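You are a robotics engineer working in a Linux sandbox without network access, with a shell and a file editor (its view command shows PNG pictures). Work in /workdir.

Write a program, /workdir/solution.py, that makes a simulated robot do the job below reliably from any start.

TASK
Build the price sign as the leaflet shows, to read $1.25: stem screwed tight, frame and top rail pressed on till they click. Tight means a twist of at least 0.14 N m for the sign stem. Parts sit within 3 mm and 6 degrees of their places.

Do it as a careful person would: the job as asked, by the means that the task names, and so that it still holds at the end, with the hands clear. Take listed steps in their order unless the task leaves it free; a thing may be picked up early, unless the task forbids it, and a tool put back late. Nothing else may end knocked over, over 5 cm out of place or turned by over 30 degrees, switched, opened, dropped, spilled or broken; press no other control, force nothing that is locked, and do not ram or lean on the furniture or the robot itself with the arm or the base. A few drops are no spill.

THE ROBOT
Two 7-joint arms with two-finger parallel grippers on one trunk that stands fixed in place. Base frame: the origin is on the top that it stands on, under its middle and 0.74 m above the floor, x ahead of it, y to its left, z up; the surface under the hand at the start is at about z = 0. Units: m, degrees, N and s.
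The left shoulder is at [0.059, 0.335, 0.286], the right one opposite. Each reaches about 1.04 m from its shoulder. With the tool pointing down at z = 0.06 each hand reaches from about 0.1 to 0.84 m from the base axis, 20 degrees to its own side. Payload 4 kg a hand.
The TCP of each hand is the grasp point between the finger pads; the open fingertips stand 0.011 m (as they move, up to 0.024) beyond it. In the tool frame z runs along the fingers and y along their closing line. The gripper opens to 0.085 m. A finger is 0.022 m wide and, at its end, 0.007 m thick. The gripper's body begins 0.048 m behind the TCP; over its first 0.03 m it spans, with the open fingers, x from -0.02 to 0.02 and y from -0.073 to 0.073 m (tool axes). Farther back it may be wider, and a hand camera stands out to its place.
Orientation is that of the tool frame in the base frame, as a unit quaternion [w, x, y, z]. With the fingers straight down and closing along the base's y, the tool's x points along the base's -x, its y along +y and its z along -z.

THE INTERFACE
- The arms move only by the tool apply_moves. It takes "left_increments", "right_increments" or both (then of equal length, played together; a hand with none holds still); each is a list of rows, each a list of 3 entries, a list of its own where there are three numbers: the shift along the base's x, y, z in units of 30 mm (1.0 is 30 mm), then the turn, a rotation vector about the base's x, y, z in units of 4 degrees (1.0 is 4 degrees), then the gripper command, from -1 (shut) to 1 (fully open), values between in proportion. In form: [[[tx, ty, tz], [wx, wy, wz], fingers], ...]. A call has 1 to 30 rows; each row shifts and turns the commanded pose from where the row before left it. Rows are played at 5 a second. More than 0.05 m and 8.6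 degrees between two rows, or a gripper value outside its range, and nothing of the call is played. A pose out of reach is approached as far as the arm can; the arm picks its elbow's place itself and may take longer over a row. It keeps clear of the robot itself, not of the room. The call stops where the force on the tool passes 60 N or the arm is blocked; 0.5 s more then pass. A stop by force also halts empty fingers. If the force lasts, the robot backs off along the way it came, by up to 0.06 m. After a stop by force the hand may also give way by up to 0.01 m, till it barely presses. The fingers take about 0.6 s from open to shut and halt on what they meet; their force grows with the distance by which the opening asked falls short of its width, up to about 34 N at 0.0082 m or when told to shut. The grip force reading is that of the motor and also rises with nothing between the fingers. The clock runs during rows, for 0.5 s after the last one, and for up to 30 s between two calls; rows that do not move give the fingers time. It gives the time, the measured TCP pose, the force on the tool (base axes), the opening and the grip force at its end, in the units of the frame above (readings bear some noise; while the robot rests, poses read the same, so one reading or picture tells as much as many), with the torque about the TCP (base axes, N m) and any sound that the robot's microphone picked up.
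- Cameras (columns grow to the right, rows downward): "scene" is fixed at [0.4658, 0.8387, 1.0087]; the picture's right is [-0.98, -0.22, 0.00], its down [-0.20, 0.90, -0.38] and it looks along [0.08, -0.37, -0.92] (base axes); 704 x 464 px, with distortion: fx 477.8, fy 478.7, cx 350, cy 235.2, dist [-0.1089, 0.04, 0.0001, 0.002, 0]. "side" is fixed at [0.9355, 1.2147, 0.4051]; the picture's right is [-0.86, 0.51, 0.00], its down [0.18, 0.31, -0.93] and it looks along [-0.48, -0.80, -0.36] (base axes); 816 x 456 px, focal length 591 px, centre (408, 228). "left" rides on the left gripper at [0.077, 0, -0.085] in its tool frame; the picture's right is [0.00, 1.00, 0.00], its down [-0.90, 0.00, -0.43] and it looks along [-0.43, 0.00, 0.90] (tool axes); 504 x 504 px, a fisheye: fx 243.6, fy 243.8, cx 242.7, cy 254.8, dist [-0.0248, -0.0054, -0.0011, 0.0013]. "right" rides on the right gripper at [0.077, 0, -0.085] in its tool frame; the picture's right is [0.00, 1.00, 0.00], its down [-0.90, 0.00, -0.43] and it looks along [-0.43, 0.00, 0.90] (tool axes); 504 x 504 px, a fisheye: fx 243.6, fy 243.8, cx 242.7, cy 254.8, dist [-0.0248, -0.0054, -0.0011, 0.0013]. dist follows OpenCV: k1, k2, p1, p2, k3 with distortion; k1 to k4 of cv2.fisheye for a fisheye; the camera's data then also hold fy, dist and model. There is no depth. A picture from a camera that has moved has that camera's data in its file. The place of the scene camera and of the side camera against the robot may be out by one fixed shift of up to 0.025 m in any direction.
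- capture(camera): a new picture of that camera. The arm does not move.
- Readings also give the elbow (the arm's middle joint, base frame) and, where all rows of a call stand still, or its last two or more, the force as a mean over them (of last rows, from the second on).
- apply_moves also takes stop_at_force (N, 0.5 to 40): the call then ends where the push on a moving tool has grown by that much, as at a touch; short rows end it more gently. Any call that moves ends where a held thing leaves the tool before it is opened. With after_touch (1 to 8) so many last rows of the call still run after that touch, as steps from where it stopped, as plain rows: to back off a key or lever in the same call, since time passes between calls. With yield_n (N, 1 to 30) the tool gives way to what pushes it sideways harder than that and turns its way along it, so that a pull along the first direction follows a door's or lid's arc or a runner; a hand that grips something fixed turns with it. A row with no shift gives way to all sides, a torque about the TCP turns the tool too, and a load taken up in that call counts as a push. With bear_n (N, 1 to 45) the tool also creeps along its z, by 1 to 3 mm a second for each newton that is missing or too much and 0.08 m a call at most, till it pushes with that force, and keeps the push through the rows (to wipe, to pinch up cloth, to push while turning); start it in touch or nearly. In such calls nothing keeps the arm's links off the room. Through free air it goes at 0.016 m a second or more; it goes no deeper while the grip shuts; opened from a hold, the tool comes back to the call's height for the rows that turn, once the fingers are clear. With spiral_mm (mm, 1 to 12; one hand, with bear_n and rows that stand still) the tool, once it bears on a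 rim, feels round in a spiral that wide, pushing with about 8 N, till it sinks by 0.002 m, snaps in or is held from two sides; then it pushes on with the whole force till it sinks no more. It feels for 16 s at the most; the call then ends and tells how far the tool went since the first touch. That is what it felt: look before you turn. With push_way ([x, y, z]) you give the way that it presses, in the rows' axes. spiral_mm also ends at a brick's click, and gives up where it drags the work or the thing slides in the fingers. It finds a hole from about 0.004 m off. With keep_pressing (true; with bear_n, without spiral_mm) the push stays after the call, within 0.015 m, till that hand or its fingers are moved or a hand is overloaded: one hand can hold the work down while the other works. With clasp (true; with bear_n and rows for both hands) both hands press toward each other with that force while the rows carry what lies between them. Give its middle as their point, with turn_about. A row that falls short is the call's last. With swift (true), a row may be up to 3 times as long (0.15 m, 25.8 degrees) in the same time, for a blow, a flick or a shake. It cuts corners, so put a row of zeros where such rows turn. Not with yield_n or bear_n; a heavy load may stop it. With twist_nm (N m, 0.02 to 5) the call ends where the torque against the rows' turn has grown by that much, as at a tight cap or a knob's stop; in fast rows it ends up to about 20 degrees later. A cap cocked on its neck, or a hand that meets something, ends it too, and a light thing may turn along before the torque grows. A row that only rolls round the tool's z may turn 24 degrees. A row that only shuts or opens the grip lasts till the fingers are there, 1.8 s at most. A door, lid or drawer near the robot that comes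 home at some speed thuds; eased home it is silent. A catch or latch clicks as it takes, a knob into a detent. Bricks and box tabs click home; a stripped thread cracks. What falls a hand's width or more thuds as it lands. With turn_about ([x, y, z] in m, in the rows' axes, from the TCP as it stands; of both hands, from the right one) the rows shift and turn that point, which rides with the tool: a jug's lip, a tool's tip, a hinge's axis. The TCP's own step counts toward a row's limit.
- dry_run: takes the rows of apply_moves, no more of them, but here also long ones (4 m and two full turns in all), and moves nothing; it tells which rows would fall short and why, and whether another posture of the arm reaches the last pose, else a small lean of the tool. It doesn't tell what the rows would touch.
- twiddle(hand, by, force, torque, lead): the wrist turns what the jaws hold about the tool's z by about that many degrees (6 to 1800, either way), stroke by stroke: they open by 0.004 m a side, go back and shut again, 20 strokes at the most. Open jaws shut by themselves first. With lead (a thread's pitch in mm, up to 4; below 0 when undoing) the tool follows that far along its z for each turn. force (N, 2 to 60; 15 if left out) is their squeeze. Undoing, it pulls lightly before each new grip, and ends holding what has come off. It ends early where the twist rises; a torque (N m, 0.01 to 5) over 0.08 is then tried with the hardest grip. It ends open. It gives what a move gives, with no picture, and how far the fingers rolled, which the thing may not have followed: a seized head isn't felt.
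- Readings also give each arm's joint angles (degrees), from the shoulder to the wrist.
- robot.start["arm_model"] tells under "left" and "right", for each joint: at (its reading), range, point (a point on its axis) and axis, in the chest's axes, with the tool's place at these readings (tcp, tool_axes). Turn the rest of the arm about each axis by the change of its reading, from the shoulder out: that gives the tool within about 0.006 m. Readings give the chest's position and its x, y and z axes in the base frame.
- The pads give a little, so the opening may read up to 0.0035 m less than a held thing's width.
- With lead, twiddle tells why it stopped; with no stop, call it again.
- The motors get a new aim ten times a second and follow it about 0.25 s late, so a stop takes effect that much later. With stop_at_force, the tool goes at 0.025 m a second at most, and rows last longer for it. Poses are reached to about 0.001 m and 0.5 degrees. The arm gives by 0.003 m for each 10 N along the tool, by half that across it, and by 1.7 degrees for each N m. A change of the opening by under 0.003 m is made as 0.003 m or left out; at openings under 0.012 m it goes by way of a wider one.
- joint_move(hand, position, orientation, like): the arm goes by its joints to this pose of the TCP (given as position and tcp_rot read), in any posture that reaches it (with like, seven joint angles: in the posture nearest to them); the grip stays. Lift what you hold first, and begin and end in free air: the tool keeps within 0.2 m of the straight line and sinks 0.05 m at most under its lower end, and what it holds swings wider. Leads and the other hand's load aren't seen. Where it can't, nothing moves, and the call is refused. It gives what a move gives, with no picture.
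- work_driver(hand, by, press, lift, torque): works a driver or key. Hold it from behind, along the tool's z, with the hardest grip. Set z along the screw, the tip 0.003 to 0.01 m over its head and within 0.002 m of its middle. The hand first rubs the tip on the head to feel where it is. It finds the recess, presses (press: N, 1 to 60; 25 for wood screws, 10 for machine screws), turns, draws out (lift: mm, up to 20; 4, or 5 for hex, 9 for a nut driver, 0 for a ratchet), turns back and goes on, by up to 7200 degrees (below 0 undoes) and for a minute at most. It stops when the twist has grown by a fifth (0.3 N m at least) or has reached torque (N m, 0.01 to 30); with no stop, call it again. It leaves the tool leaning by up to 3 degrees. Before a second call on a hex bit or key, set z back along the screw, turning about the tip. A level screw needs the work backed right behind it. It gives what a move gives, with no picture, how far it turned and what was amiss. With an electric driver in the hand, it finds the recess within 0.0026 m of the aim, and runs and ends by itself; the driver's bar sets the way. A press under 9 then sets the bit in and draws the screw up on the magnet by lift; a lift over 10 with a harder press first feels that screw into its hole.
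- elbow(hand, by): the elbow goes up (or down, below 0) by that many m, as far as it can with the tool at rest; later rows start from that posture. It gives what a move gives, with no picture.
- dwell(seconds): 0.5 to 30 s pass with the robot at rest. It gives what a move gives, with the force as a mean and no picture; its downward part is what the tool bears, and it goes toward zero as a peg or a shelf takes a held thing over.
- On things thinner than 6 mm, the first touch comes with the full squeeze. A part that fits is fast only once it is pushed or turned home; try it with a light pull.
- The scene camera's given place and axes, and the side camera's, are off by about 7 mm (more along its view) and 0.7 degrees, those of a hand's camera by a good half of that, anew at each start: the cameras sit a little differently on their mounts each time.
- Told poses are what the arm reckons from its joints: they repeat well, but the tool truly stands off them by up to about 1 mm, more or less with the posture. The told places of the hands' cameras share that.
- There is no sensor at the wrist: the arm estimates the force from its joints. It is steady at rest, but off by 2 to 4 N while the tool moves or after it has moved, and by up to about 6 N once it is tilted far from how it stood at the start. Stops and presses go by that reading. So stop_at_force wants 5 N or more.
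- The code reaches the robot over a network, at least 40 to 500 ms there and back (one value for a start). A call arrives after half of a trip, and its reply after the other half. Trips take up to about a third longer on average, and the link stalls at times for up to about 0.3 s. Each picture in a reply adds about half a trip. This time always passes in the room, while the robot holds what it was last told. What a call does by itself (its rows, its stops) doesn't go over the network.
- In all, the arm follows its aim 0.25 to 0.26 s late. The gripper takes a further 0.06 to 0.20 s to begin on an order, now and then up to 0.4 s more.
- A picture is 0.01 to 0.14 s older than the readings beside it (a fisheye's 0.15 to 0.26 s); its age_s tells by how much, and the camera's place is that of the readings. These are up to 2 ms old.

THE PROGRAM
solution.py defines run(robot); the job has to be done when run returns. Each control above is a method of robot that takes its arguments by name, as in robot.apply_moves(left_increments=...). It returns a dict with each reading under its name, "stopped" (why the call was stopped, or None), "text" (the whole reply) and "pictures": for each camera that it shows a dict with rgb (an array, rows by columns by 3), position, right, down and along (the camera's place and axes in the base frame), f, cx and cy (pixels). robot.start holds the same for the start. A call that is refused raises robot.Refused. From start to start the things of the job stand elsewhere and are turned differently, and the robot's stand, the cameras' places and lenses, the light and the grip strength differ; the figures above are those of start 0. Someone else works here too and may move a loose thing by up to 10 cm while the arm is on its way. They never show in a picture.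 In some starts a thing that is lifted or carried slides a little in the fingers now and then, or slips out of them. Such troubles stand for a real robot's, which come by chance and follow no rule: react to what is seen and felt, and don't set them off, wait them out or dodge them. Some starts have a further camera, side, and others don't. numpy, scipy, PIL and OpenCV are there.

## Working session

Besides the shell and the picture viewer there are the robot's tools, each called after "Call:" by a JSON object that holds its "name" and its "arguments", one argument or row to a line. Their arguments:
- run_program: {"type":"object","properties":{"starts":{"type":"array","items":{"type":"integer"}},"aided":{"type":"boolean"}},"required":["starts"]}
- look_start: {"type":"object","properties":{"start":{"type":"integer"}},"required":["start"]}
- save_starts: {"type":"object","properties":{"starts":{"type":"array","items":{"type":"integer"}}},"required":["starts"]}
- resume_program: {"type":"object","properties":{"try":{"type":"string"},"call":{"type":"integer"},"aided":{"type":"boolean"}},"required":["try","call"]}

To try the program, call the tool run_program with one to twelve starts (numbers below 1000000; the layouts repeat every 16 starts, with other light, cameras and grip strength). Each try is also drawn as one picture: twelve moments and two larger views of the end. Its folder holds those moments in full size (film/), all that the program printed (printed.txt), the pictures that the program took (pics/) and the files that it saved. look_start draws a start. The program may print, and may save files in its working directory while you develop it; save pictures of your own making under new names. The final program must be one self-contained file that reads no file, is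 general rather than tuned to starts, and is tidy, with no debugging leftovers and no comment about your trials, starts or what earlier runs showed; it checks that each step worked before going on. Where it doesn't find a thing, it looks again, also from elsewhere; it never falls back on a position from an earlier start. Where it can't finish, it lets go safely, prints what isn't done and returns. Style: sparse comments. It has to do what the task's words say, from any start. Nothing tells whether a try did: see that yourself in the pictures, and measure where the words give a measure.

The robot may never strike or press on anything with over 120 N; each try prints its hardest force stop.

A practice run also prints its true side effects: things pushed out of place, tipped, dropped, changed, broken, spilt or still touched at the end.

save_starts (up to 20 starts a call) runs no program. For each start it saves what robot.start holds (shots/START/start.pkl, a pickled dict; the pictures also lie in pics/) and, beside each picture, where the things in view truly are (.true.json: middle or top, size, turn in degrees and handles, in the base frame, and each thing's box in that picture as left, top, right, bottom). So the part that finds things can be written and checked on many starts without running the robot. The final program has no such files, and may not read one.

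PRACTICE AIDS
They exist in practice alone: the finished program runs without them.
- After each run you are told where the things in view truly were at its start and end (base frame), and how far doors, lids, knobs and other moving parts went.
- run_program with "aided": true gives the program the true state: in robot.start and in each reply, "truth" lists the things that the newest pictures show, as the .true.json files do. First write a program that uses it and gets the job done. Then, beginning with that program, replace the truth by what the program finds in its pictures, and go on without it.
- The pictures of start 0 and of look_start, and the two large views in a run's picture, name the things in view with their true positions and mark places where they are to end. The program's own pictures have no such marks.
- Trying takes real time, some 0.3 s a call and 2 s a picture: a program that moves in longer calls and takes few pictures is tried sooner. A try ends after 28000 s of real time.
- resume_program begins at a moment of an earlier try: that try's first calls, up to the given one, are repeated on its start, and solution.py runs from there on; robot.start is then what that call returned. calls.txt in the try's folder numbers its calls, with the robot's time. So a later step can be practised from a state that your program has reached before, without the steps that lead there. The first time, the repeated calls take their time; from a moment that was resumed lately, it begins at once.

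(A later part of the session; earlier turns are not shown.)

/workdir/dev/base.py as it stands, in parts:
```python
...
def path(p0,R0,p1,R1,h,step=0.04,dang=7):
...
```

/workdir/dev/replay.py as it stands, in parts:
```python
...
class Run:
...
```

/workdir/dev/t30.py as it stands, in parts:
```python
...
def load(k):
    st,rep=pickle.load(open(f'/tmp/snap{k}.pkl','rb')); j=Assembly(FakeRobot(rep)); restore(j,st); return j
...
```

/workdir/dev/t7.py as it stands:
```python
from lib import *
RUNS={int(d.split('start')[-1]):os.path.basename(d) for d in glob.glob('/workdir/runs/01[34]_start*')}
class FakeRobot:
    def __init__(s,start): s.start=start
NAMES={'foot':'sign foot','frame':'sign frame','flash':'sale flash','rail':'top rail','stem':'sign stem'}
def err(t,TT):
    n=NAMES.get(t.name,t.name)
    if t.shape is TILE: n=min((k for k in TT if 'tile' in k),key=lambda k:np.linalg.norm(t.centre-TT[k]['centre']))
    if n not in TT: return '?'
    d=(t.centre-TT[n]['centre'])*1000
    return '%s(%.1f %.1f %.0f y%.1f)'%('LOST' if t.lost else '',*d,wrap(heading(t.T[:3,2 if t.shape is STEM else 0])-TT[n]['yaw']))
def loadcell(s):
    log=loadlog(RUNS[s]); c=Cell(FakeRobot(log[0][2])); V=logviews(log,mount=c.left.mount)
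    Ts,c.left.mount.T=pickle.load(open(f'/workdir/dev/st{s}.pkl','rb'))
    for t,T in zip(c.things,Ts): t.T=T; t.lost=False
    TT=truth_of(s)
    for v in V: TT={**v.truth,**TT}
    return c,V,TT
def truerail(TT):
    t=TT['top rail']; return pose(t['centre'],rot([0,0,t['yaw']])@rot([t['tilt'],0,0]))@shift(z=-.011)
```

Call:
{"name": "run_program", "arguments": {
  "starts": [2,10,11,12,13,14,19,24,31,38],
  "aided": true
}}

```text
start 2: the program ran to its end; ended at 729 s after 287 calls; force stops 0; side effects: none; picture: runs/021_start2/film.png
truly, at the start (base frame, m): sign foot middle [0.449, 0.556, 0.016], turned 43.0 degrees; sale flash middle [0.754, 0.598, 0.044], turned -131.0 degrees; dollar tile middle [0.399, 0.304, 0.038], turned -137.0 degrees; numeral one tile middle [0.5, 0.303, 0.038], turned -137.0 degrees; numeral two tile middle [0.447, 0.254, 0.038], turned -137.0 degrees; numeral five tile middle [0.404, 0.405, 0.038], turned -137.0 degrees; sign stem middle [0.592, 0.644, 0.012], turned -117.0 degrees; sign frame middle [0.784, 0.518, 0.059], turned -131.0 degrees; top rail middle [0.58, 0.401, 0.008], turned -3.0 degrees; numeral seven tile middle [0.452, 0.354, 0.038], turned -137.0 degrees; numeral nine tile middle [0.351, 0.355, 0.038], turned -137.0 degrees; orange t-shirt middle [0.089, 0.135, 0.035], its own corners (two of the hem, then the upper outer ends) [[0.007, 0.193, 0.002], [0.052, 0.114, 0.001], [0.088, 0.036, 0.001], [0.12, 0.222, 0.001]], the middle of its top edge [0.185, 0.094, 0.01], 22% lying open; numeral block middle [0.426, 0.329, 0.01], turned -137.0 degrees; fitting block middle [0.754, 0.545, 0.01], turned -131.0 degrees
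truly, at the end (base frame, m): sign foot middle [0.448, 0.556, 0.016], turned 41.0 degrees; sale flash middle [0.448, 0.555, 0.22], turned -135.0 degrees; dollar tile middle [0.495, 0.603, 0.136], turned -134.0 degrees; numeral one tile middle [0.463, 0.572, 0.136], turned -134.0 degrees; numeral two tile middle [0.432, 0.54, 0.136], turned -134.0 degrees; numeral five tile middle [0.4, 0.507, 0.136], turned -135.0 degrees; sign stem middle [0.448, 0.556, 0.056], turned 134.0 degrees; sign frame middle [0.448, 0.556, 0.129], turned -134.0 degrees; top rail middle [0.448, 0.556, 0.185], turned 45.0 degrees; numeral nine tile middle [0.351, 0.356, 0.038], turned -137.0 degrees; numeral seven tile middle [0.451, 0.354, 0.038], turned -137.0 degrees; orange t-shirt middle [0.089, 0.135, 0.035], its own corners (two of the hem, then the upper outer ends) [[0.007, 0.193, 0.002], [0.052, 0.114, 0.001], [0.088, 0.036, 0.001], [0.12, 0.222, 0.001]], the middle of its top edge [0.185, 0.094, 0.01], 22% lying open; numeral block middle [0.425, 0.33, 0.01], turned -137.0 degrees
The sign is built.
REAL 1198 s, CPU 85 s, SIM 729 s

start 10: the program ran to its end; ended at 715 s after 289 calls; force stops 0; side effects: none; picture: runs/021_start10/film.png
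truly, at the start (base frame, m): sign foot middle [0.493, 0.545, 0.016], turned 15.0 degrees; sale flash middle [0.74, 0.677, 0.044], turned -128.0 degrees; dollar tile middle [0.392, 0.316, 0.038], turned -140.0 degrees; numeral one tile middle [0.492, 0.308, 0.038], turned -140.0 degrees; numeral two tile middle [0.437, 0.262, 0.038], turned -140.0 degrees; numeral five tile middle [0.403, 0.416, 0.038], turned -140.0 degrees; sign stem middle [0.601, 0.41, 0.012], turned 90.0 degrees; sign frame middle [0.775, 0.599, 0.059], turned -128.0 degrees; top rail middle [0.633, 0.734, 0.008], turned -109.0 degrees; numeral seven tile middle [0.447, 0.362, 0.038], turned -140.0 degrees; numeral nine tile middle [0.347, 0.37, 0.038], turned -140.0 degrees; orange t-shirt middle [0.089, 0.135, 0.035], its own corners (two of the hem, then the upper outer ends) [[0.007, 0.193, 0.002], [0.052, 0.114, 0.001], [0.088, 0.036, 0.001], [0.12, 0.222, 0.001]], the middle of its top edge [0.185, 0.094, 0.01], 22% lying open; numeral block middle [0.42, 0.339, 0.01], turned -140.0 degrees; fitting block middle [0.743, 0.624, 0.01], turned -128.0 degrees
truly, at the end (base frame, m): sign foot middle [0.493, 0.545, 0.016], turned 15.0 degrees; sale flash middle [0.495, 0.544, 0.22], turned -135.0 degrees; dollar tile middle [0.541, 0.594, 0.136], turned -135.0 degrees; numeral one tile middle [0.509, 0.562, 0.136], turned -135.0 degrees; numeral two tile middle [0.477, 0.53, 0.136], turned -135.0 degrees; numeral five tile middle [0.445, 0.498, 0.136], turned -135.0 degrees; sign stem middle [0.493, 0.545, 0.056], turned 124.0 degrees; sign frame middle [0.493, 0.545, 0.129], turned -135.0 degrees; top rail middle [0.493, 0.545, 0.185], turned 45.0 degrees; numeral nine tile middle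 [0.347, 0.37, 0.038], turned -140.0 degrees; numeral seven tile middle [0.447, 0.362, 0.038], turned -140.0 degrees; orange t-shirt middle [0.089, 0.135, 0.035], its own corners (two of the hem, then the upper outer ends) [[0.007, 0.193, 0.002], [0.052, 0.114, 0.001], [0.088, 0.036, 0.001], [0.12, 0.222, 0.001]], the middle of its top edge [0.185, 0.094, 0.01], 22% lying open; numeral block middle [0.419, 0.339, 0.01], turned -140.0 degrees
The sign is built.
REAL 1183 s, CPU 83 s, SIM 715 s

start 11: the program ran to its end; ended at 532 s after 181 calls; force stops 0; side effects: none; picture: runs/021_start11/film.png
truly, at the start (base frame, m): sign foot middle [0.607, 0.432, 0.016], turned -158.0 degrees; sale flash middle [0.78, 0.625, 0.044], turned -131.0 degrees; dollar tile middle [0.366, 0.355, 0.038], turned -141.0 degrees; numeral one tile middle [0.466, 0.346, 0.038], turned -141.0 degrees; numeral two tile middle [0.41, 0.3, 0.038], turned -141.0 degrees; numeral five tile middle [0.378, 0.455, 0.038], turned -141.0 degrees; sign stem middle [0.488, 0.597, 0.012], turned -109.0 degrees; sign frame middle [0.81, 0.545, 0.059], turned -131.0 degrees; top rail middle [0.66, 0.73, 0.008], turned -173.0 degrees; numeral seven tile middle [0.422, 0.4, 0.038], turned -141.0 degrees; numeral nine tile middle [0.322, 0.409, 0.038], turned -141.0 degrees; numeral block middle [0.394, 0.377, 0.01], turned -141.0 degrees; orange t-shirt middle [0.089, 0.135, 0.035], its own corners (two of the hem, then the upper outer ends) [[0.007, 0.193, 0.002], [0.052, 0.114, 0.001], [0.088, 0.036, 0.001], [0.12, 0.222, 0.001]], the middle of its top edge [0.185, 0.094, 0.01], 22% lying open; fitting block middle [0.78, 0.571, 0.01], turned -131.0 degrees
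truly, at the end (base frame, m): sign foot middle [0.604, 0.431, 0.016], turned -163.0 degrees; sale flash middle [0.78, 0.625, 0.044], turned -131.0 degrees; dollar tile middle [0.652, 0.479, 0.136], turned -135.0 degrees; numeral one tile middle [0.466, 0.345, 0.038], turned -142.0 degrees; numeral two tile middle [0.409, 0.3, 0.038], turned -142.0 degrees; numeral five tile middle [0.379, 0.454, 0.038], turned -142.0 degrees; sign stem middle [0.604, 0.431, 0.056], turned 115.0 degrees; sign frame middle [0.604, 0.431, 0.129], turned -135.0 degrees; top rail middle [0.66, 0.73, 0.008], turned -173.0 degrees; numeral seven tile middle [0.422, 0.399, 0.038], turned -142.0 degrees; numeral block middle [0.394, 0.377, 0.01], turned -142.0 degrees; numeral nine tile middle [0.322, 0.41, 0.038], turned -142.0 degrees; orange t-shirt middle [0.089, 0.135, 0.035], its own corners (two of the hem, then the upper outer ends) [[0.007, 0.193, 0.002], [0.052, 0.114, 0.001], [0.088, 0.036, 0.001], [0.12, 0.222, 0.001]], the middle of its top edge [0.185, 0.094, 0.01], 22% lying open; leaflet middle [0.802, 0.326, 0.133], turned -134.0 degrees
ht arm was stopped on its way (stopped in row 19 (right hand): the arm was blocked; the commanded pose is now the measured one)
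Trouble: the right arm was stopped on its way (stopped in row 3 (right hand): the arm was blocked (upper arm on something outside); the commanded pose is now the measured one)
Trouble: the right arm was stopped on its way (stopped in row 3 (right hand): the arm was blocked (upper arm on something outside); the commanded pose is now the measured one)
Trouble: the right arm was stopped on its way (stopped in row 4 (right hand): the arm was blocked; the commanded pose is now the measured one)
Trouble: the right arm was stopped on its way (stopped in row 2 (right hand): the arm was blocked (upper arm on something outside); the commanded pose is now the measured one)
Trouble: the right arm was stopped on its way (stopped in row 2 (right hand): the arm was blocked; the commanded pose is now the measured one)
Trouble: the right arm was stopped on its way (stopped in row 2 (right hand): the arm was blocked (upper arm on something outside); the commanded pose is now the measured one)
Trouble: the right arm was stopped on its way (stopped in row 2 (right hand): the arm was blocked (upper arm on something outside); the commanded pose is now the measured one)
Trouble: the right arm was stopped on its way (stopped in row 2 (right hand): the arm was blocked; the commanded pose is now the measured one)
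Trouble: the right arm was stopped on its way (stopped in row 2 (right hand): the arm was blocked; the commanded pose is now the measured one)
Trouble: the right arm was stopped on its way (stopped in row 3 (right hand): the arm was blocked (upper arm on something outside); the commanded pose is now the measured one)
Trouble: the right arm was stopped on its way (stopped in row 2 (right hand): the arm was blocked; the commanded pose is now the measured one)
Trouble: the right arm was stopped on its way (stopped in row 3 (right hand): the arm was blocked (upper arm on something outside); the commanded pose is now the measured one)
Trouble: the right arm was stopped on its way (stopped in row 2 (right hand): the arm was blocked; the commanded pose is now the measured one)
Trouble: the right arm was stopped on its way (stopped in row 2 (right hand): the arm was blocked; the commanded pose is now the measured one)
Not done: put tile $ in; put tile 1. in; put tile 2 in; put tile 5 in; press the rail on; put the flash in
REAL 866 s, CPU 68 s, SIM 532 s

start 12: the program ran to its end; ended at 783 s after 310 calls; force stops 0; side effects: none; picture: runs/021_start12/film.png
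truly, at the start (base frame, m): sign foot middle [0.6, 0.432, 0.016], turned -123.0 degrees; sale flash middle [0.731, 0.657, 0.044], turned -118.0 degrees; dollar tile middle [0.406, 0.295, 0.038], turned -136.0 degrees; numeral one tile middle [0.506, 0.295, 0.038], turned -136.0 degrees; numeral two tile middle [0.454, 0.245, 0.038], turned -136.0 degrees; numeral five tile middle [0.409, 0.396, 0.038], turned -136.0 degrees; sign stem middle [0.559, 0.558, 0.012], turned 40.0 degrees; sign frame middle [0.779, 0.586, 0.059], turned -118.0 degrees; top rail middle [0.648, 0.734, 0.008], turned 25.0 degrees; numeral seven tile middle [0.458, 0.345, 0.038], turned -136.0 degrees; numeral nine tile middle [0.357, 0.346, 0.038], turned -136.0 degrees; orange t-shirt middle [0.089, 0.135, 0.035], its own corners (two of the hem, then the upper outer ends) [[0.007, 0.193, 0.002], [0.052, 0.114, 0.001], [0.088, 0.036, 0.001], [0.12, 0.222, 0.001]], the middle of its top edge [0.185, 0.094, 0.01], 22% lying open; numeral block middle [0.432, 0.32, 0.01], turned -136.0 degrees; fitting block middle [0.743, 0.605, 0.01], turned -118.0 degrees
truly, at the end (base frame, m): sign foot middle [0.601, 0.431, 0.016], turned -126.0 degrees; sale flash middle [0.601, 0.432, 0.22], turned -136.0 degrees; dollar tile middle [0.649, 0.478, 0.136], turned -136.0 degrees; numeral one tile middle [0.617, 0.448, 0.136], turned -137.0 degrees; numeral two tile middle [0.584, 0.417, 0.136], turned -137.0 degrees; numeral five tile middle [0.551, 0.385, 0.136], turned -137.0 degrees; sign stem middle [0.601, 0.431, 0.056], turned 113.0 degrees; sign frame middle [0.601, 0.431, 0.129], turned -137.0 degrees; top rail middle [0.601, 0.431, 0.185], turned 43.0 degrees; numeral nine tile middle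 [0.354, 0.35, 0.038], turned -136.0 degrees; numeral seven tile middle [0.455, 0.348, 0.038], turned -136.0 degrees; orange t-shirt middle [0.089, 0.135, 0.035], its own corners (two of the hem, then the upper outer ends) [[0.007, 0.193, 0.002], [0.052, 0.114, 0.001], [0.088, 0.036, 0.001], [0.12, 0.222, 0.001]], the middle of its top edge [0.185, 0.094, 0.01], 22% lying open; numeral block middle [0.429, 0.323, 0.01], turned -136.0 degrees
The sign is built.
REAL 1284 s, CPU 86 s, SIM 783 s

start 13: the program ran to its end; ended at 1262 s after 491 calls; force stops 0; side effects: none; picture: runs/021_start13/film.png
truly, at the start (base frame, m): sign foot middle [0.561, 0.463, 0.016], turned 50.0 degrees; sale flash middle [0.741, 0.632, 0.044], turned -128.0 degrees; dollar tile middle [0.434, 0.282, 0.038], turned -145.0 degrees; numeral one tile middle [0.533, 0.265, 0.038], turned -145.0 degrees; numeral two tile middle [0.473, 0.224, 0.038], turned -145.0 degrees; numeral five tile middle [0.453, 0.381, 0.038], turned -145.0 degrees; sign stem middle [0.528, 0.63, 0.012], turned -134.0 degrees; sign frame middle [0.776, 0.555, 0.059], turned -128.0 degrees; top rail middle [0.641, 0.747, 0.008], turned -159.0 degrees; numeral nine tile middle [0.394, 0.34, 0.038], turned -145.0 degrees; numeral seven tile middle [0.493, 0.323, 0.038], turned -145.0 degrees; orange t-shirt middle [0.089, 0.135, 0.035], its own corners (two of the hem, then the upper outer ends) [[0.007, 0.193, 0.002], [0.052, 0.114, 0.001], [0.088, 0.036, 0.001], [0.12, 0.222, 0.001]], the middle of its top edge [0.185, 0.094, 0.01], 22% lying open; numeral block middle [0.463, 0.302, 0.01], turned -145.0 degrees
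truly, at the end (base frame, m): sign foot middle [0.561, 0.463, 0.016], turned 50.0 degrees; sale flash middle [0.561, 0.463, 0.22], turned -135.0 degrees; dollar tile middle [0.609, 0.511, 0.136], turned -135.0 degrees; numeral one tile middle [0.577, 0.479, 0.136], turned -135.0 degrees; numeral two tile middle [0.545, 0.447, 0.136], turned -135.0 degrees; numeral five tile middle [0.512, 0.415, 0.136], turned -135.0 degrees; sign stem middle [0.561, 0.463, 0.056], turned 129.0 degrees; sign frame middle [0.561, 0.463, 0.129], turned -135.0 degrees; top rail middle [0.561, 0.463, 0.185], turned 45.0 degrees; numeral nine tile middle [0.394, 0.34, 0.038], turned -146.0 degrees; orange t-shirt middle [0.089, 0.135, 0.035], its own corners (two of the hem, then the upper outer ends) [[0.007, 0.193, 0.002], [0.052, 0.114, 0.001], [0.088, 0.036, 0.001], [0.12, 0.222, 0.001]], the middle of its top edge [0.185, 0.094, 0.01], 22% lying open; numeral seven tile middle [0.493, 0.323, 0.038], turned -146.0 degrees; numeral block middle [0.463, 0.303, 0.01], turned -145.0 degrees
Trouble: something is in the way of the fingers at the stem
Trouble: the stem slipped out of the fingers
Trouble: the tile 5 slipped out of the fingers
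Trouble: the fingers missed the tile 5
Trouble: the rail slipped out of the fingers
The sign is built.
REAL 1894 s, CPU 168 s, SIM 1262 s

start 14: the program ran to its end; ended at 972 s after 304 calls; force stops 0; side effects: none; picture: runs/021_start14/film.png
truly, at the start (base frame, m): sign foot middle [0.615, 0.427, 0.016], turned -62.0 degrees; sale flash middle [0.718, 0.699, 0.044], turned -133.0 degrees; dollar tile middle [0.424, 0.335, 0.038], turned -132.0 degrees; numeral one tile middle [0.524, 0.341, 0.038], turned -132.0 degrees; numeral two tile middle [0.476, 0.288, 0.038], turned -132.0 degrees; numeral five tile middle [0.421, 0.435, 0.038], turned -132.0 degrees; sign stem middle [0.514, 0.504, 0.012], turned -25.0 degrees; sign frame middle [0.746, 0.619, 0.059], turned -133.0 degrees; top rail middle [0.592, 0.709, 0.008], turned -157.0 degrees; numeral seven tile middle [0.473, 0.388, 0.038], turned -132.0 degrees; numeral nine tile middle [0.372, 0.382, 0.038], turned -132.0 degrees; numeral block middle [0.448, 0.361, 0.01], turned -132.0 degrees; orange t-shirt middle [0.089, 0.135, 0.035], its own corners (two of the hem, then the upper outer ends) [[0.007, 0.193, 0.002], [0.052, 0.114, 0.001], [0.088, 0.036, 0.001], [0.12, 0.222, 0.001]], the middle of its top edge [0.185, 0.094, 0.01], 22% lying open; leaflet middle [0.698, 0.231, 0.133], turned -135.0 degrees; fitting block middle [0.716, 0.646, 0.01], turned -133.0 degrees
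truly, at the end (base frame, m): sign foot middle [0.669, 0.446, 0.016], turned -63.0 degrees; sale flash middle [0.669, 0.446, 0.22], turned -135.0 degrees; dollar tile middle [0.716, 0.495, 0.136], turned -135.0 degrees; numeral one tile middle [0.685, 0.463, 0.136], turned -135.0 degrees; numeral two tile middle [0.653, 0.431, 0.136], turned -134.0 degrees; numeral five tile middle [0.622, 0.398, 0.136], turned -135.0 degrees; sign stem middle [0.669, 0.446, 0.056], turned -119.0 degrees; sign frame middle [0.669, 0.446, 0.129], turned -135.0 degrees; top rail middle [0.669, 0.446, 0.185], turned 45.0 degrees; numeral nine tile middle [0.371, 0.383, 0.038], turned -133.0 degrees; numeral seven tile middle [0.472, 0.389, 0.038], turned -133.0 degrees; orange t-shirt middle [0.089, 0.135, 0.035], its own corners (two of the hem, then the upper outer ends) [[0.007, 0.193, 0.002], [0.052, 0.114, 0.001], [0.088, 0.036, 0.001], [0.12, 0.222, 0.001]], the middle of its top edge [0.185, 0.094, 0.01], 22% lying open; numeral block middle [0.447, 0.362, 0.01], turned -133.0 degrees; fitting block middle [0.716, 0.646, 0.01], turned -133.0 degrees
Trouble: the foot is not where it was seen
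The sign is built.
REAL 1460 s, CPU 117 s, SIM 972 s

start 19: the program ran to its end; ended at 894 s after 349 calls; force stops 0; side effects: none; picture: runs/021_start19/film.png
truly, at the start (base frame, m): sign foot middle [0.559, 0.481, 0.016], turned -34.0 degrees; sale flash middle [0.762, 0.647, 0.044], turned -159.0 degrees; dollar tile middle [0.405, 0.277, 0.038], turned -130.0 degrees; numeral one tile middle [0.505, 0.287, 0.038], turned -130.0 degrees; numeral two tile middle [0.458, 0.232, 0.038], turned -130.0 degrees; numeral five tile middle [0.398, 0.377, 0.038], turned -130.0 degrees; sign stem middle [0.584, 0.313, 0.012], turned -53.0 degrees; sign frame middle [0.752, 0.562, 0.059], turned -159.0 degrees; top rail middle [0.599, 0.687, 0.008], turned 35.0 degrees; numeral seven tile middle [0.452, 0.332, 0.038], turned -130.0 degrees; numeral nine tile middle [0.352, 0.323, 0.038], turned -130.0 degrees; numeral block middle [0.428, 0.305, 0.01], turned -130.0 degrees; leaflet middle [0.778, 0.291, 0.133], turned -135.0 degrees; orange t-shirt middle [0.089, 0.135, 0.035], its own corners (two of the hem, then the upper outer ends) [[0.007, 0.193, 0.002], [0.052, 0.114, 0.001], [0.088, 0.036, 0.001], [0.12, 0.222, 0.001]], the middle of its top edge [0.185, 0.094, 0.01], 22% lying open; fitting block middle [0.737, 0.599, 0.01], turned -159.0 degrees
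truly, at the end (base frame, m): sign foot middle [0.559, 0.481, 0.016], turned -34.0 degrees; sale flash middle [0.559, 0.48, 0.22], turned -134.0 degrees; dollar tile middle [0.606, 0.529, 0.136], turned -134.0 degrees; numeral one tile middle [0.575, 0.496, 0.136], turned -134.0 degrees; numeral two tile middle [0.544, 0.465, 0.136], turned -134.0 degrees; numeral five tile middle [0.512, 0.432, 0.136], turned -134.0 degrees; sign stem middle [0.559, 0.481, 0.056], turned 106.0 degrees; sign frame middle [0.559, 0.481, 0.129], turned -134.0 degrees; top rail middle [0.559, 0.481, 0.185], turned 46.0 degrees; orange t-shirt middle [0.089, 0.135, 0.035], its own corners (two of the hem, then the upper outer ends) [[0.007, 0.193, 0.002], [0.052, 0.114, 0.001], [0.088, 0.036, 0.001], [0.12, 0.222, 0.001]], the middle of its top edge [0.185, 0.094, 0.01], 22% lying open; numeral seven tile middle [0.452, 0.332, 0.038], turned -130.0 degrees; numeral nine tile middle [0.352, 0.322, 0.038], turned -130.0 degrees; numeral block middle [0.429, 0.304, 0.01], turned -130.0 degrees
Trouble: something is in the way of the fingers at the stem
The sign is built.
REAL 1358 s, CPU 93 s, SIM 894 s

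start 24: the program ran to its end; ended at 796 s after 314 calls; force stops 0; side effects: none; picture: runs/021_start24/film.png
truly, at the start (base frame, m): sign foot middle [0.496, 0.518, 0.016], turned -33.0 degrees; sale flash middle [0.711, 0.632, 0.044], turned -126.0 degrees; dollar tile middle [0.359, 0.357, 0.038], turned -132.0 degrees; numeral one tile middle [0.459, 0.365, 0.038], turned -132.0 degrees; numeral two tile middle [0.411, 0.311, 0.038], turned -132.0 degrees; numeral five tile middle [0.354, 0.458, 0.038], turned -132.0 degrees; sign stem middle [0.591, 0.69, 0.012], turned -131.0 degrees; sign frame middle [0.749, 0.556, 0.059], turned -126.0 degrees; top rail middle [0.66, 0.674, 0.011], turned -135.0 degrees; numeral seven tile middle [0.406, 0.411, 0.038], turned -132.0 degrees; numeral nine tile middle [0.306, 0.404, 0.038], turned -132.0 degrees; numeral block middle [0.383, 0.384, 0.01], turned -132.0 degrees; orange t-shirt middle [0.089, 0.135, 0.035], its own corners (two of the hem, then the upper outer ends) [[0.007, 0.193, 0.002], [0.052, 0.114, 0.001], [0.088, 0.036, 0.001], [0.12, 0.222, 0.001]], the middle of its top edge [0.185, 0.094, 0.01], 22% lying open
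truly, at the end (base frame, m): sign foot middle [0.496, 0.519, 0.016], turned -34.0 degrees; sale flash middle [0.497, 0.519, 0.22], turned -136.0 degrees; dollar tile middle [0.544, 0.567, 0.136], turned -135.0 degrees; numeral one tile middle [0.512, 0.535, 0.136], turned -135.0 degrees; numeral two tile middle [0.48, 0.504, 0.136], turned -135.0 degrees; numeral five tile middle [0.448, 0.471, 0.136], turned -135.0 degrees; sign stem middle [0.496, 0.519, 0.056], turned 120.0 degrees; sign frame middle [0.496, 0.519, 0.129], turned -135.0 degrees; top rail middle [0.496, 0.519, 0.185], turned -135.0 degrees; numeral seven tile middle [0.407, 0.411, 0.038], turned -131.0 degrees; numeral nine tile middle [0.307, 0.403, 0.038], turned -132.0 degrees; numeral block middle [0.383, 0.384, 0.01], turned -131.0 degrees; orange t-shirt middle [0.089, 0.135, 0.035], its own corners (two of the hem, then the upper outer ends) [[0.007, 0.193, 0.002], [0.052, 0.114, 0.001], [0.088, 0.036, 0.001], [0.12, 0.222, 0.001]], the middle of its top edge [0.185, 0.094, 0.01], 22% lying open; fitting block middle [0.716, 0.579, 0.01], turned -126.0 degrees
Trouble: the fingers missed the rail
Trouble: the rail is not where it was seen
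The sign is built.
REAL 1242 s, CPU 90 s, SIM 796 s

start 31: the program ran to its end; ended at 790 s after 304 calls; force stops 0; side effects: none; picture: runs/021_start31/film.png
truly, at the start (base frame, m): sign foot middle [0.592, 0.521, 0.016], turned -143.0 degrees; sale flash middle [0.73, 0.752, 0.044], turned -119.0 degrees; dollar tile middle [0.502, 0.33, 0.038], turned -142.0 degrees; numeral one tile middle [0.602, 0.32, 0.038], turned -142.0 degrees; numeral two tile middle [0.545, 0.275, 0.038], turned -142.0 degrees; numeral five tile middle [0.515, 0.43, 0.038], turned -142.0 degrees; sign stem middle [0.375, 0.417, 0.012], turned -35.0 degrees; sign frame middle [0.777, 0.681, 0.059], turned -119.0 degrees; top rail middle [0.482, 0.583, 0.008], turned 46.0 degrees; numeral nine tile middle [0.458, 0.385, 0.038], turned -142.0 degrees; numeral seven tile middle [0.558, 0.375, 0.038], turned -142.0 degrees; orange t-shirt middle [0.125, 0.17, 0.035], its own corners (two of the hem, then the upper outer ends) [[0.042, 0.229, 0.002], [0.087, 0.149, 0.001], [0.123, 0.071, 0.001], [0.155, 0.258, 0.001]], the middle of its top edge [0.22, 0.129, 0.01], 22% lying open; numeral block middle [0.53, 0.352, 0.01], turned -142.0 degrees
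truly, at the end (base frame, m): sign foot middle [0.592, 0.521, 0.016], turned -144.0 degrees; sale flash middle [0.592, 0.521, 0.22], turned -135.0 degrees; dollar tile middle [0.639, 0.568, 0.136], turned -135.0 degrees; numeral one tile middle [0.607, 0.536, 0.136], turned -135.0 degrees; numeral two tile middle [0.576, 0.505, 0.136], turned -134.0 degrees; numeral five tile middle [0.543, 0.472, 0.136], turned -135.0 degrees; sign stem middle [0.592, 0.521, 0.056], turned 131.0 degrees; sign frame middle [0.592, 0.521, 0.129], turned -135.0 degrees; top rail middle [0.592, 0.521, 0.185], turned 45.0 degrees; numeral nine tile middle [0.459, 0.385, 0.038], turned -142.0 degrees; orange t-shirt middle [0.125, 0.17, 0.035], its own corners (two of the hem, then the upper outer ends) [[0.042, 0.229, 0.002], [0.087, 0.149, 0.001], [0.123, 0.071, 0.001], [0.155, 0.258, 0.001]], the middle of its top edge [0.22, 0.129, 0.01], 22% lying open; numeral seven tile middle [0.559, 0.375, 0.038], turned -142.0 degrees; numeral block middle [0.53, 0.352, 0.01], turned -142.0 degrees
The sign is built.
REAL 1285 s, CPU 85 s, SIM 790 s

start 38: the program ran to its end; ended at 773 s after 293 calls; force stops 0; side effects: none; picture: runs/021_start38/film.png
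truly, at the start (base frame, m): sign foot middle [0.612, 0.441, 0.016], turned -47.0 degrees; sale flash middle [0.772, 0.636, 0.044], turned -154.0 degrees; dollar tile middle [0.363, 0.379, 0.038], turned -135.0 degrees; numeral one tile middle [0.463, 0.381, 0.038], turned -135.0 degrees; numeral two tile middle [0.413, 0.33, 0.038], turned -135.0 degrees; numeral five tile middle [0.364, 0.479, 0.038], turned -135.0 degrees; sign stem middle [0.508, 0.582, 0.012], turned -5.0 degrees; sign frame middle [0.769, 0.551, 0.059], turned -154.0 degrees; top rail middle [0.622, 0.726, 0.008], turned -122.0 degrees; numeral seven tile middle [0.414, 0.43, 0.038], turned -135.0 degrees; numeral nine tile middle [0.313, 0.428, 0.038], turned -135.0 degrees; numeral block middle [0.388, 0.405, 0.01], turned -135.0 degrees; orange t-shirt middle [0.089, 0.135, 0.035], its own corners (two of the hem, then the upper outer ends) [[0.007, 0.193, 0.002], [0.052, 0.114, 0.001], [0.088, 0.036, 0.001], [0.12, 0.222, 0.001]], the middle of its top edge [0.185, 0.094, 0.01], 22% lying open; fitting block middle [0.751, 0.587, 0.01], turned -154.0 degrees
truly, at the end (base frame, m): sign foot middle [0.608, 0.443, 0.016], turned -47.0 degrees; sale flash middle [0.608, 0.444, 0.22], turned -134.0 degrees; dollar tile middle [0.655, 0.492, 0.136], turned -134.0 degrees; numeral one tile middle [0.624, 0.46, 0.136], turned -134.0 degrees; numeral two tile middle [0.593, 0.428, 0.136], turned -134.0 degrees; numeral five tile middle [0.561, 0.395, 0.136], turned -134.0 degrees; sign stem middle [0.608, 0.443, 0.056], turned 110.0 degrees; sign frame middle [0.608, 0.443, 0.129], turned -134.0 degrees; top rail middle [0.608, 0.443, 0.185], turned 46.0 degrees; numeral seven tile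 middle [0.414, 0.43, 0.038], turned -135.0 degrees; numeral nine tile middle [0.313, 0.428, 0.038], turned -135.0 degrees; numeral block middle [0.389, 0.405, 0.01], turned -135.0 degrees; orange t-shirt middle [0.089, 0.135, 0.035], its own corners (two of the hem, then the upper outer ends) [[0.007, 0.193, 0.002], [0.052, 0.114, 0.001], [0.088, 0.036, 0.001], [0.12, 0.222, 0.001]], the middle of its top edge [0.185, 0.094, 0.01], 22% lying open
The sign is built.
REAL 1257 s, CPU 84 s, SIM 773 s
```

```bash
cd /workdir/dev; cat > /tmp/v.py <<'EOF'
import sys; sys.path.insert(0,'/workdir/dev')
from replay import *
r=Run('021_start11'); n=0
for k,(m,kw,x) in enumerate(r.log):
    if 'right_increments' in kw or kw.get('hand')=='right':
        print(k,len(kw.get('right_increments',[])),np.round(x['right_position'],2),'elbow',np.round(x['right_elbow'],2),np.round(x['right_joint angles']),np.round(x['right_force']),(x['stopped'] or '')[:80]); n+=1
        if n>16: break
import glob,pickle
E=[]
for f in glob.glob('/workdir/runs/02[01]_*/log.pkl'):
    L=[x for m,kw,x in pickle.load(open(f,'rb')) if isinstance(x,dict) and 'right_elbow' in x]
    print(f[14:-8],'R elbow z min %.2f'%min(x['right_elbow'][2] for x in L),'x min %.2f'%min(x['right_elbow'][0] for x in L),'y min %.2f'%min(x['right_elbow'][1] for x in L),'| L elbow z min %.2f x min %.2f'%(min(x['left_elbow'][2] for x in L),min(x['left_elbow'][0] for x in L)))
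EOF
OMP_NUM_THREADS=1 python /tmp/v.py
```

```text
1 28 [ 0.3  -0.04  0.3 ] elbow [ 0.08 -0.25  0.7 ] [ 77.  10.  32.  98.  -6.  73. -44.] [-0.  1. -1.] 
27 27 [0.52 0.29 0.13] elbow [0.14 0.02 0.5 ] [78. 59. 22. 67. 41. 34. 34.] [-3.  2. -0.] 
44 27 [ 0.3  -0.04  0.3 ] elbow [ 0.08 -0.25  0.7 ] [ 76.  11.  32.  97.  -6.  74. -44.] [ 0.  1. -1.] 
74 30 [0.45 0.47 0.16] elbow [0.12 0.06 0.42] [  83.   71.   14.   57.  100.   36. -130.] [-3.  2. -0.] 
75 6 [0.45 0.47 0.13] elbow [0.13 0.08 0.35] [ 81.  80.   3.  31.  76.  54. -97.] [-2.  2. -0.] 
89 26 [ 0.3  -0.04  0.3 ] elbow [ 0.13 -0.3   0.7 ] [ 29.  11. -25.  96.   5.  73. -55.] [-1.  1.  0.] 
144 21 [0.53 0.27 0.26] elbow [ 0.33 -0.21  0.58] [ 26.  46. -34.  72.  -1.  27. -28.] [-6.  4.  3.] stopped in row 16 (right hand): the arm was blocked (upper arm on something outs
145 16 [ 0.3  -0.04  0.3 ] elbow [ 0.13 -0.29  0.7 ] [ 33.  12. -21.  96.   5.  73. -55.] [0. 0. 0.] 
146 2 [ 0.3  -0.04  0.3 ] elbow [ 0.13 -0.29  0.7 ] [ 33.  12. -21.  96.   5.  73. -55.] [1. 0. 0.] 
148 21 [0.56 0.29 0.24] elbow [ 0.35 -0.19  0.55] [ 27.  51. -32.  67.  -1.  25. -26.] [-1.  1. -1.] stopped in row 19 (right hand): the arm was blocked; the commanded pose is now t
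149 20 [0.54 0.28 0.24] elbow [ 0.34 -0.2   0.57] [ 26.  48. -33.  72.  -2.  23. -26.] [-2.  3. -0.] stopped in row 3 (right hand): the arm was blocked (upper arm on something outsi
150 19 [0.52 0.27 0.24] elbow [ 0.33 -0.21  0.58] [ 26.  46. -34.  76.  -2.  22. -26.] [-2.  1.  0.] stopped in row 3 (right hand): the arm was blocked (upper arm on something outsi
151 16 [ 0.3  -0.04  0.3 ] elbow [ 0.13 -0.29  0.7 ] [ 34.  12. -20.  96.   4.  74. -55.] [0. 2. 1.] 
152 2 [ 0.3  -0.04  0.3 ] elbow [ 0.13 -0.29  0.7 ] [ 34.  11. -20.  96.   4.  73. -54.] [ 0.  1. -0.] 
154 21 [0.59 0.32 0.2 ] elbow [ 0.37 -0.15  0.51] [ 30.  59. -31.  57.  -2.  27. -24.] [-3.  1.  2.] 
169 21 [0.56 0.3  0.23] elbow [ 0.36 -0.18  0.54] [ 28.  53. -32.  66.  -3.  24. -24.] [-2.  2. -1.] stopped in row 4 (right hand): the arm was blocked; the commanded pose is now th
170 20 [0.55 0.3  0.22] elbow [ 0.35 -0.19  0.55] [ 27.  52. -33.  69.  -3.  23. -24.] [-2.  2.  2.] stopped in row 2 (right hand): the arm was blocked (upper arm on something outsi
020_start9 R elbow z min 0.43 x min 0.08 y min -0.26 | L elbow z min 0.38 x min 0.01
021_start14 R elbow z min 0.39 x min 0.08 y min -0.27 | L elbow z min 0.42 x min -0.03
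021_start19 R elbow z min 0.44 x min 0.03 y min -0.27 | L elbow z min 0.45 x min -0.01
020_start4 R elbow z min 0.44 x min 0.09 y min -0.26 | L elbow z min 0.38 x min 0.00
021_start11 R elbow z min 0.35 x min 0.08 y min -0.30 | L elbow z min 0.44 x min -0.01
021_start24 R elbow z min 0.42 x min 0.03 y min -0.28 | L elbow z min 0.28 x min -0.01
021_start10 R elbow z min 0.39 x min 0.06 y min -0.28 | L elbow z min 0.40 x min 0.01
021_start12 R elbow z min 0.49 x min 0.08 y min -0.26 | L elbow z min 0.25 x min 0.01
020_start7 R elbow z min 0.39 x min 0.09 y min -0.27 | L elbow z min 0.42 x min -0.13
020_start1 R elbow z min 0.38 x min 0.08 y min -0.29 | L elbow z min 0.44 x min 0.01
021_start2 R elbow z min 0.44 x min 0.09 y min -0.27 | L elbow z min 0.37 x min 0.01
021_start13 R elbow z min 0.44 x min 0.03 y min -0.28 | L elbow z min 0.37 x min -0.11
020_start2 R elbow z min 0.50 x min 0.09 y min -0.26 | L elbow z min 0.35 x min -0.14
021_start38 R elbow z min 0.40 x min 0.04 y min -0.26 | L elbow z min 0.35 x min 0.01
020_start6 R elbow z min 0.49 x min 0.09 y min -0.29 | L elbow z min 0.33 x min -0.13
021_start31 R elbow z min 0.41 x min 0.09 y min -0.26 | L elbow z min 0.43 x min 0.01
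```

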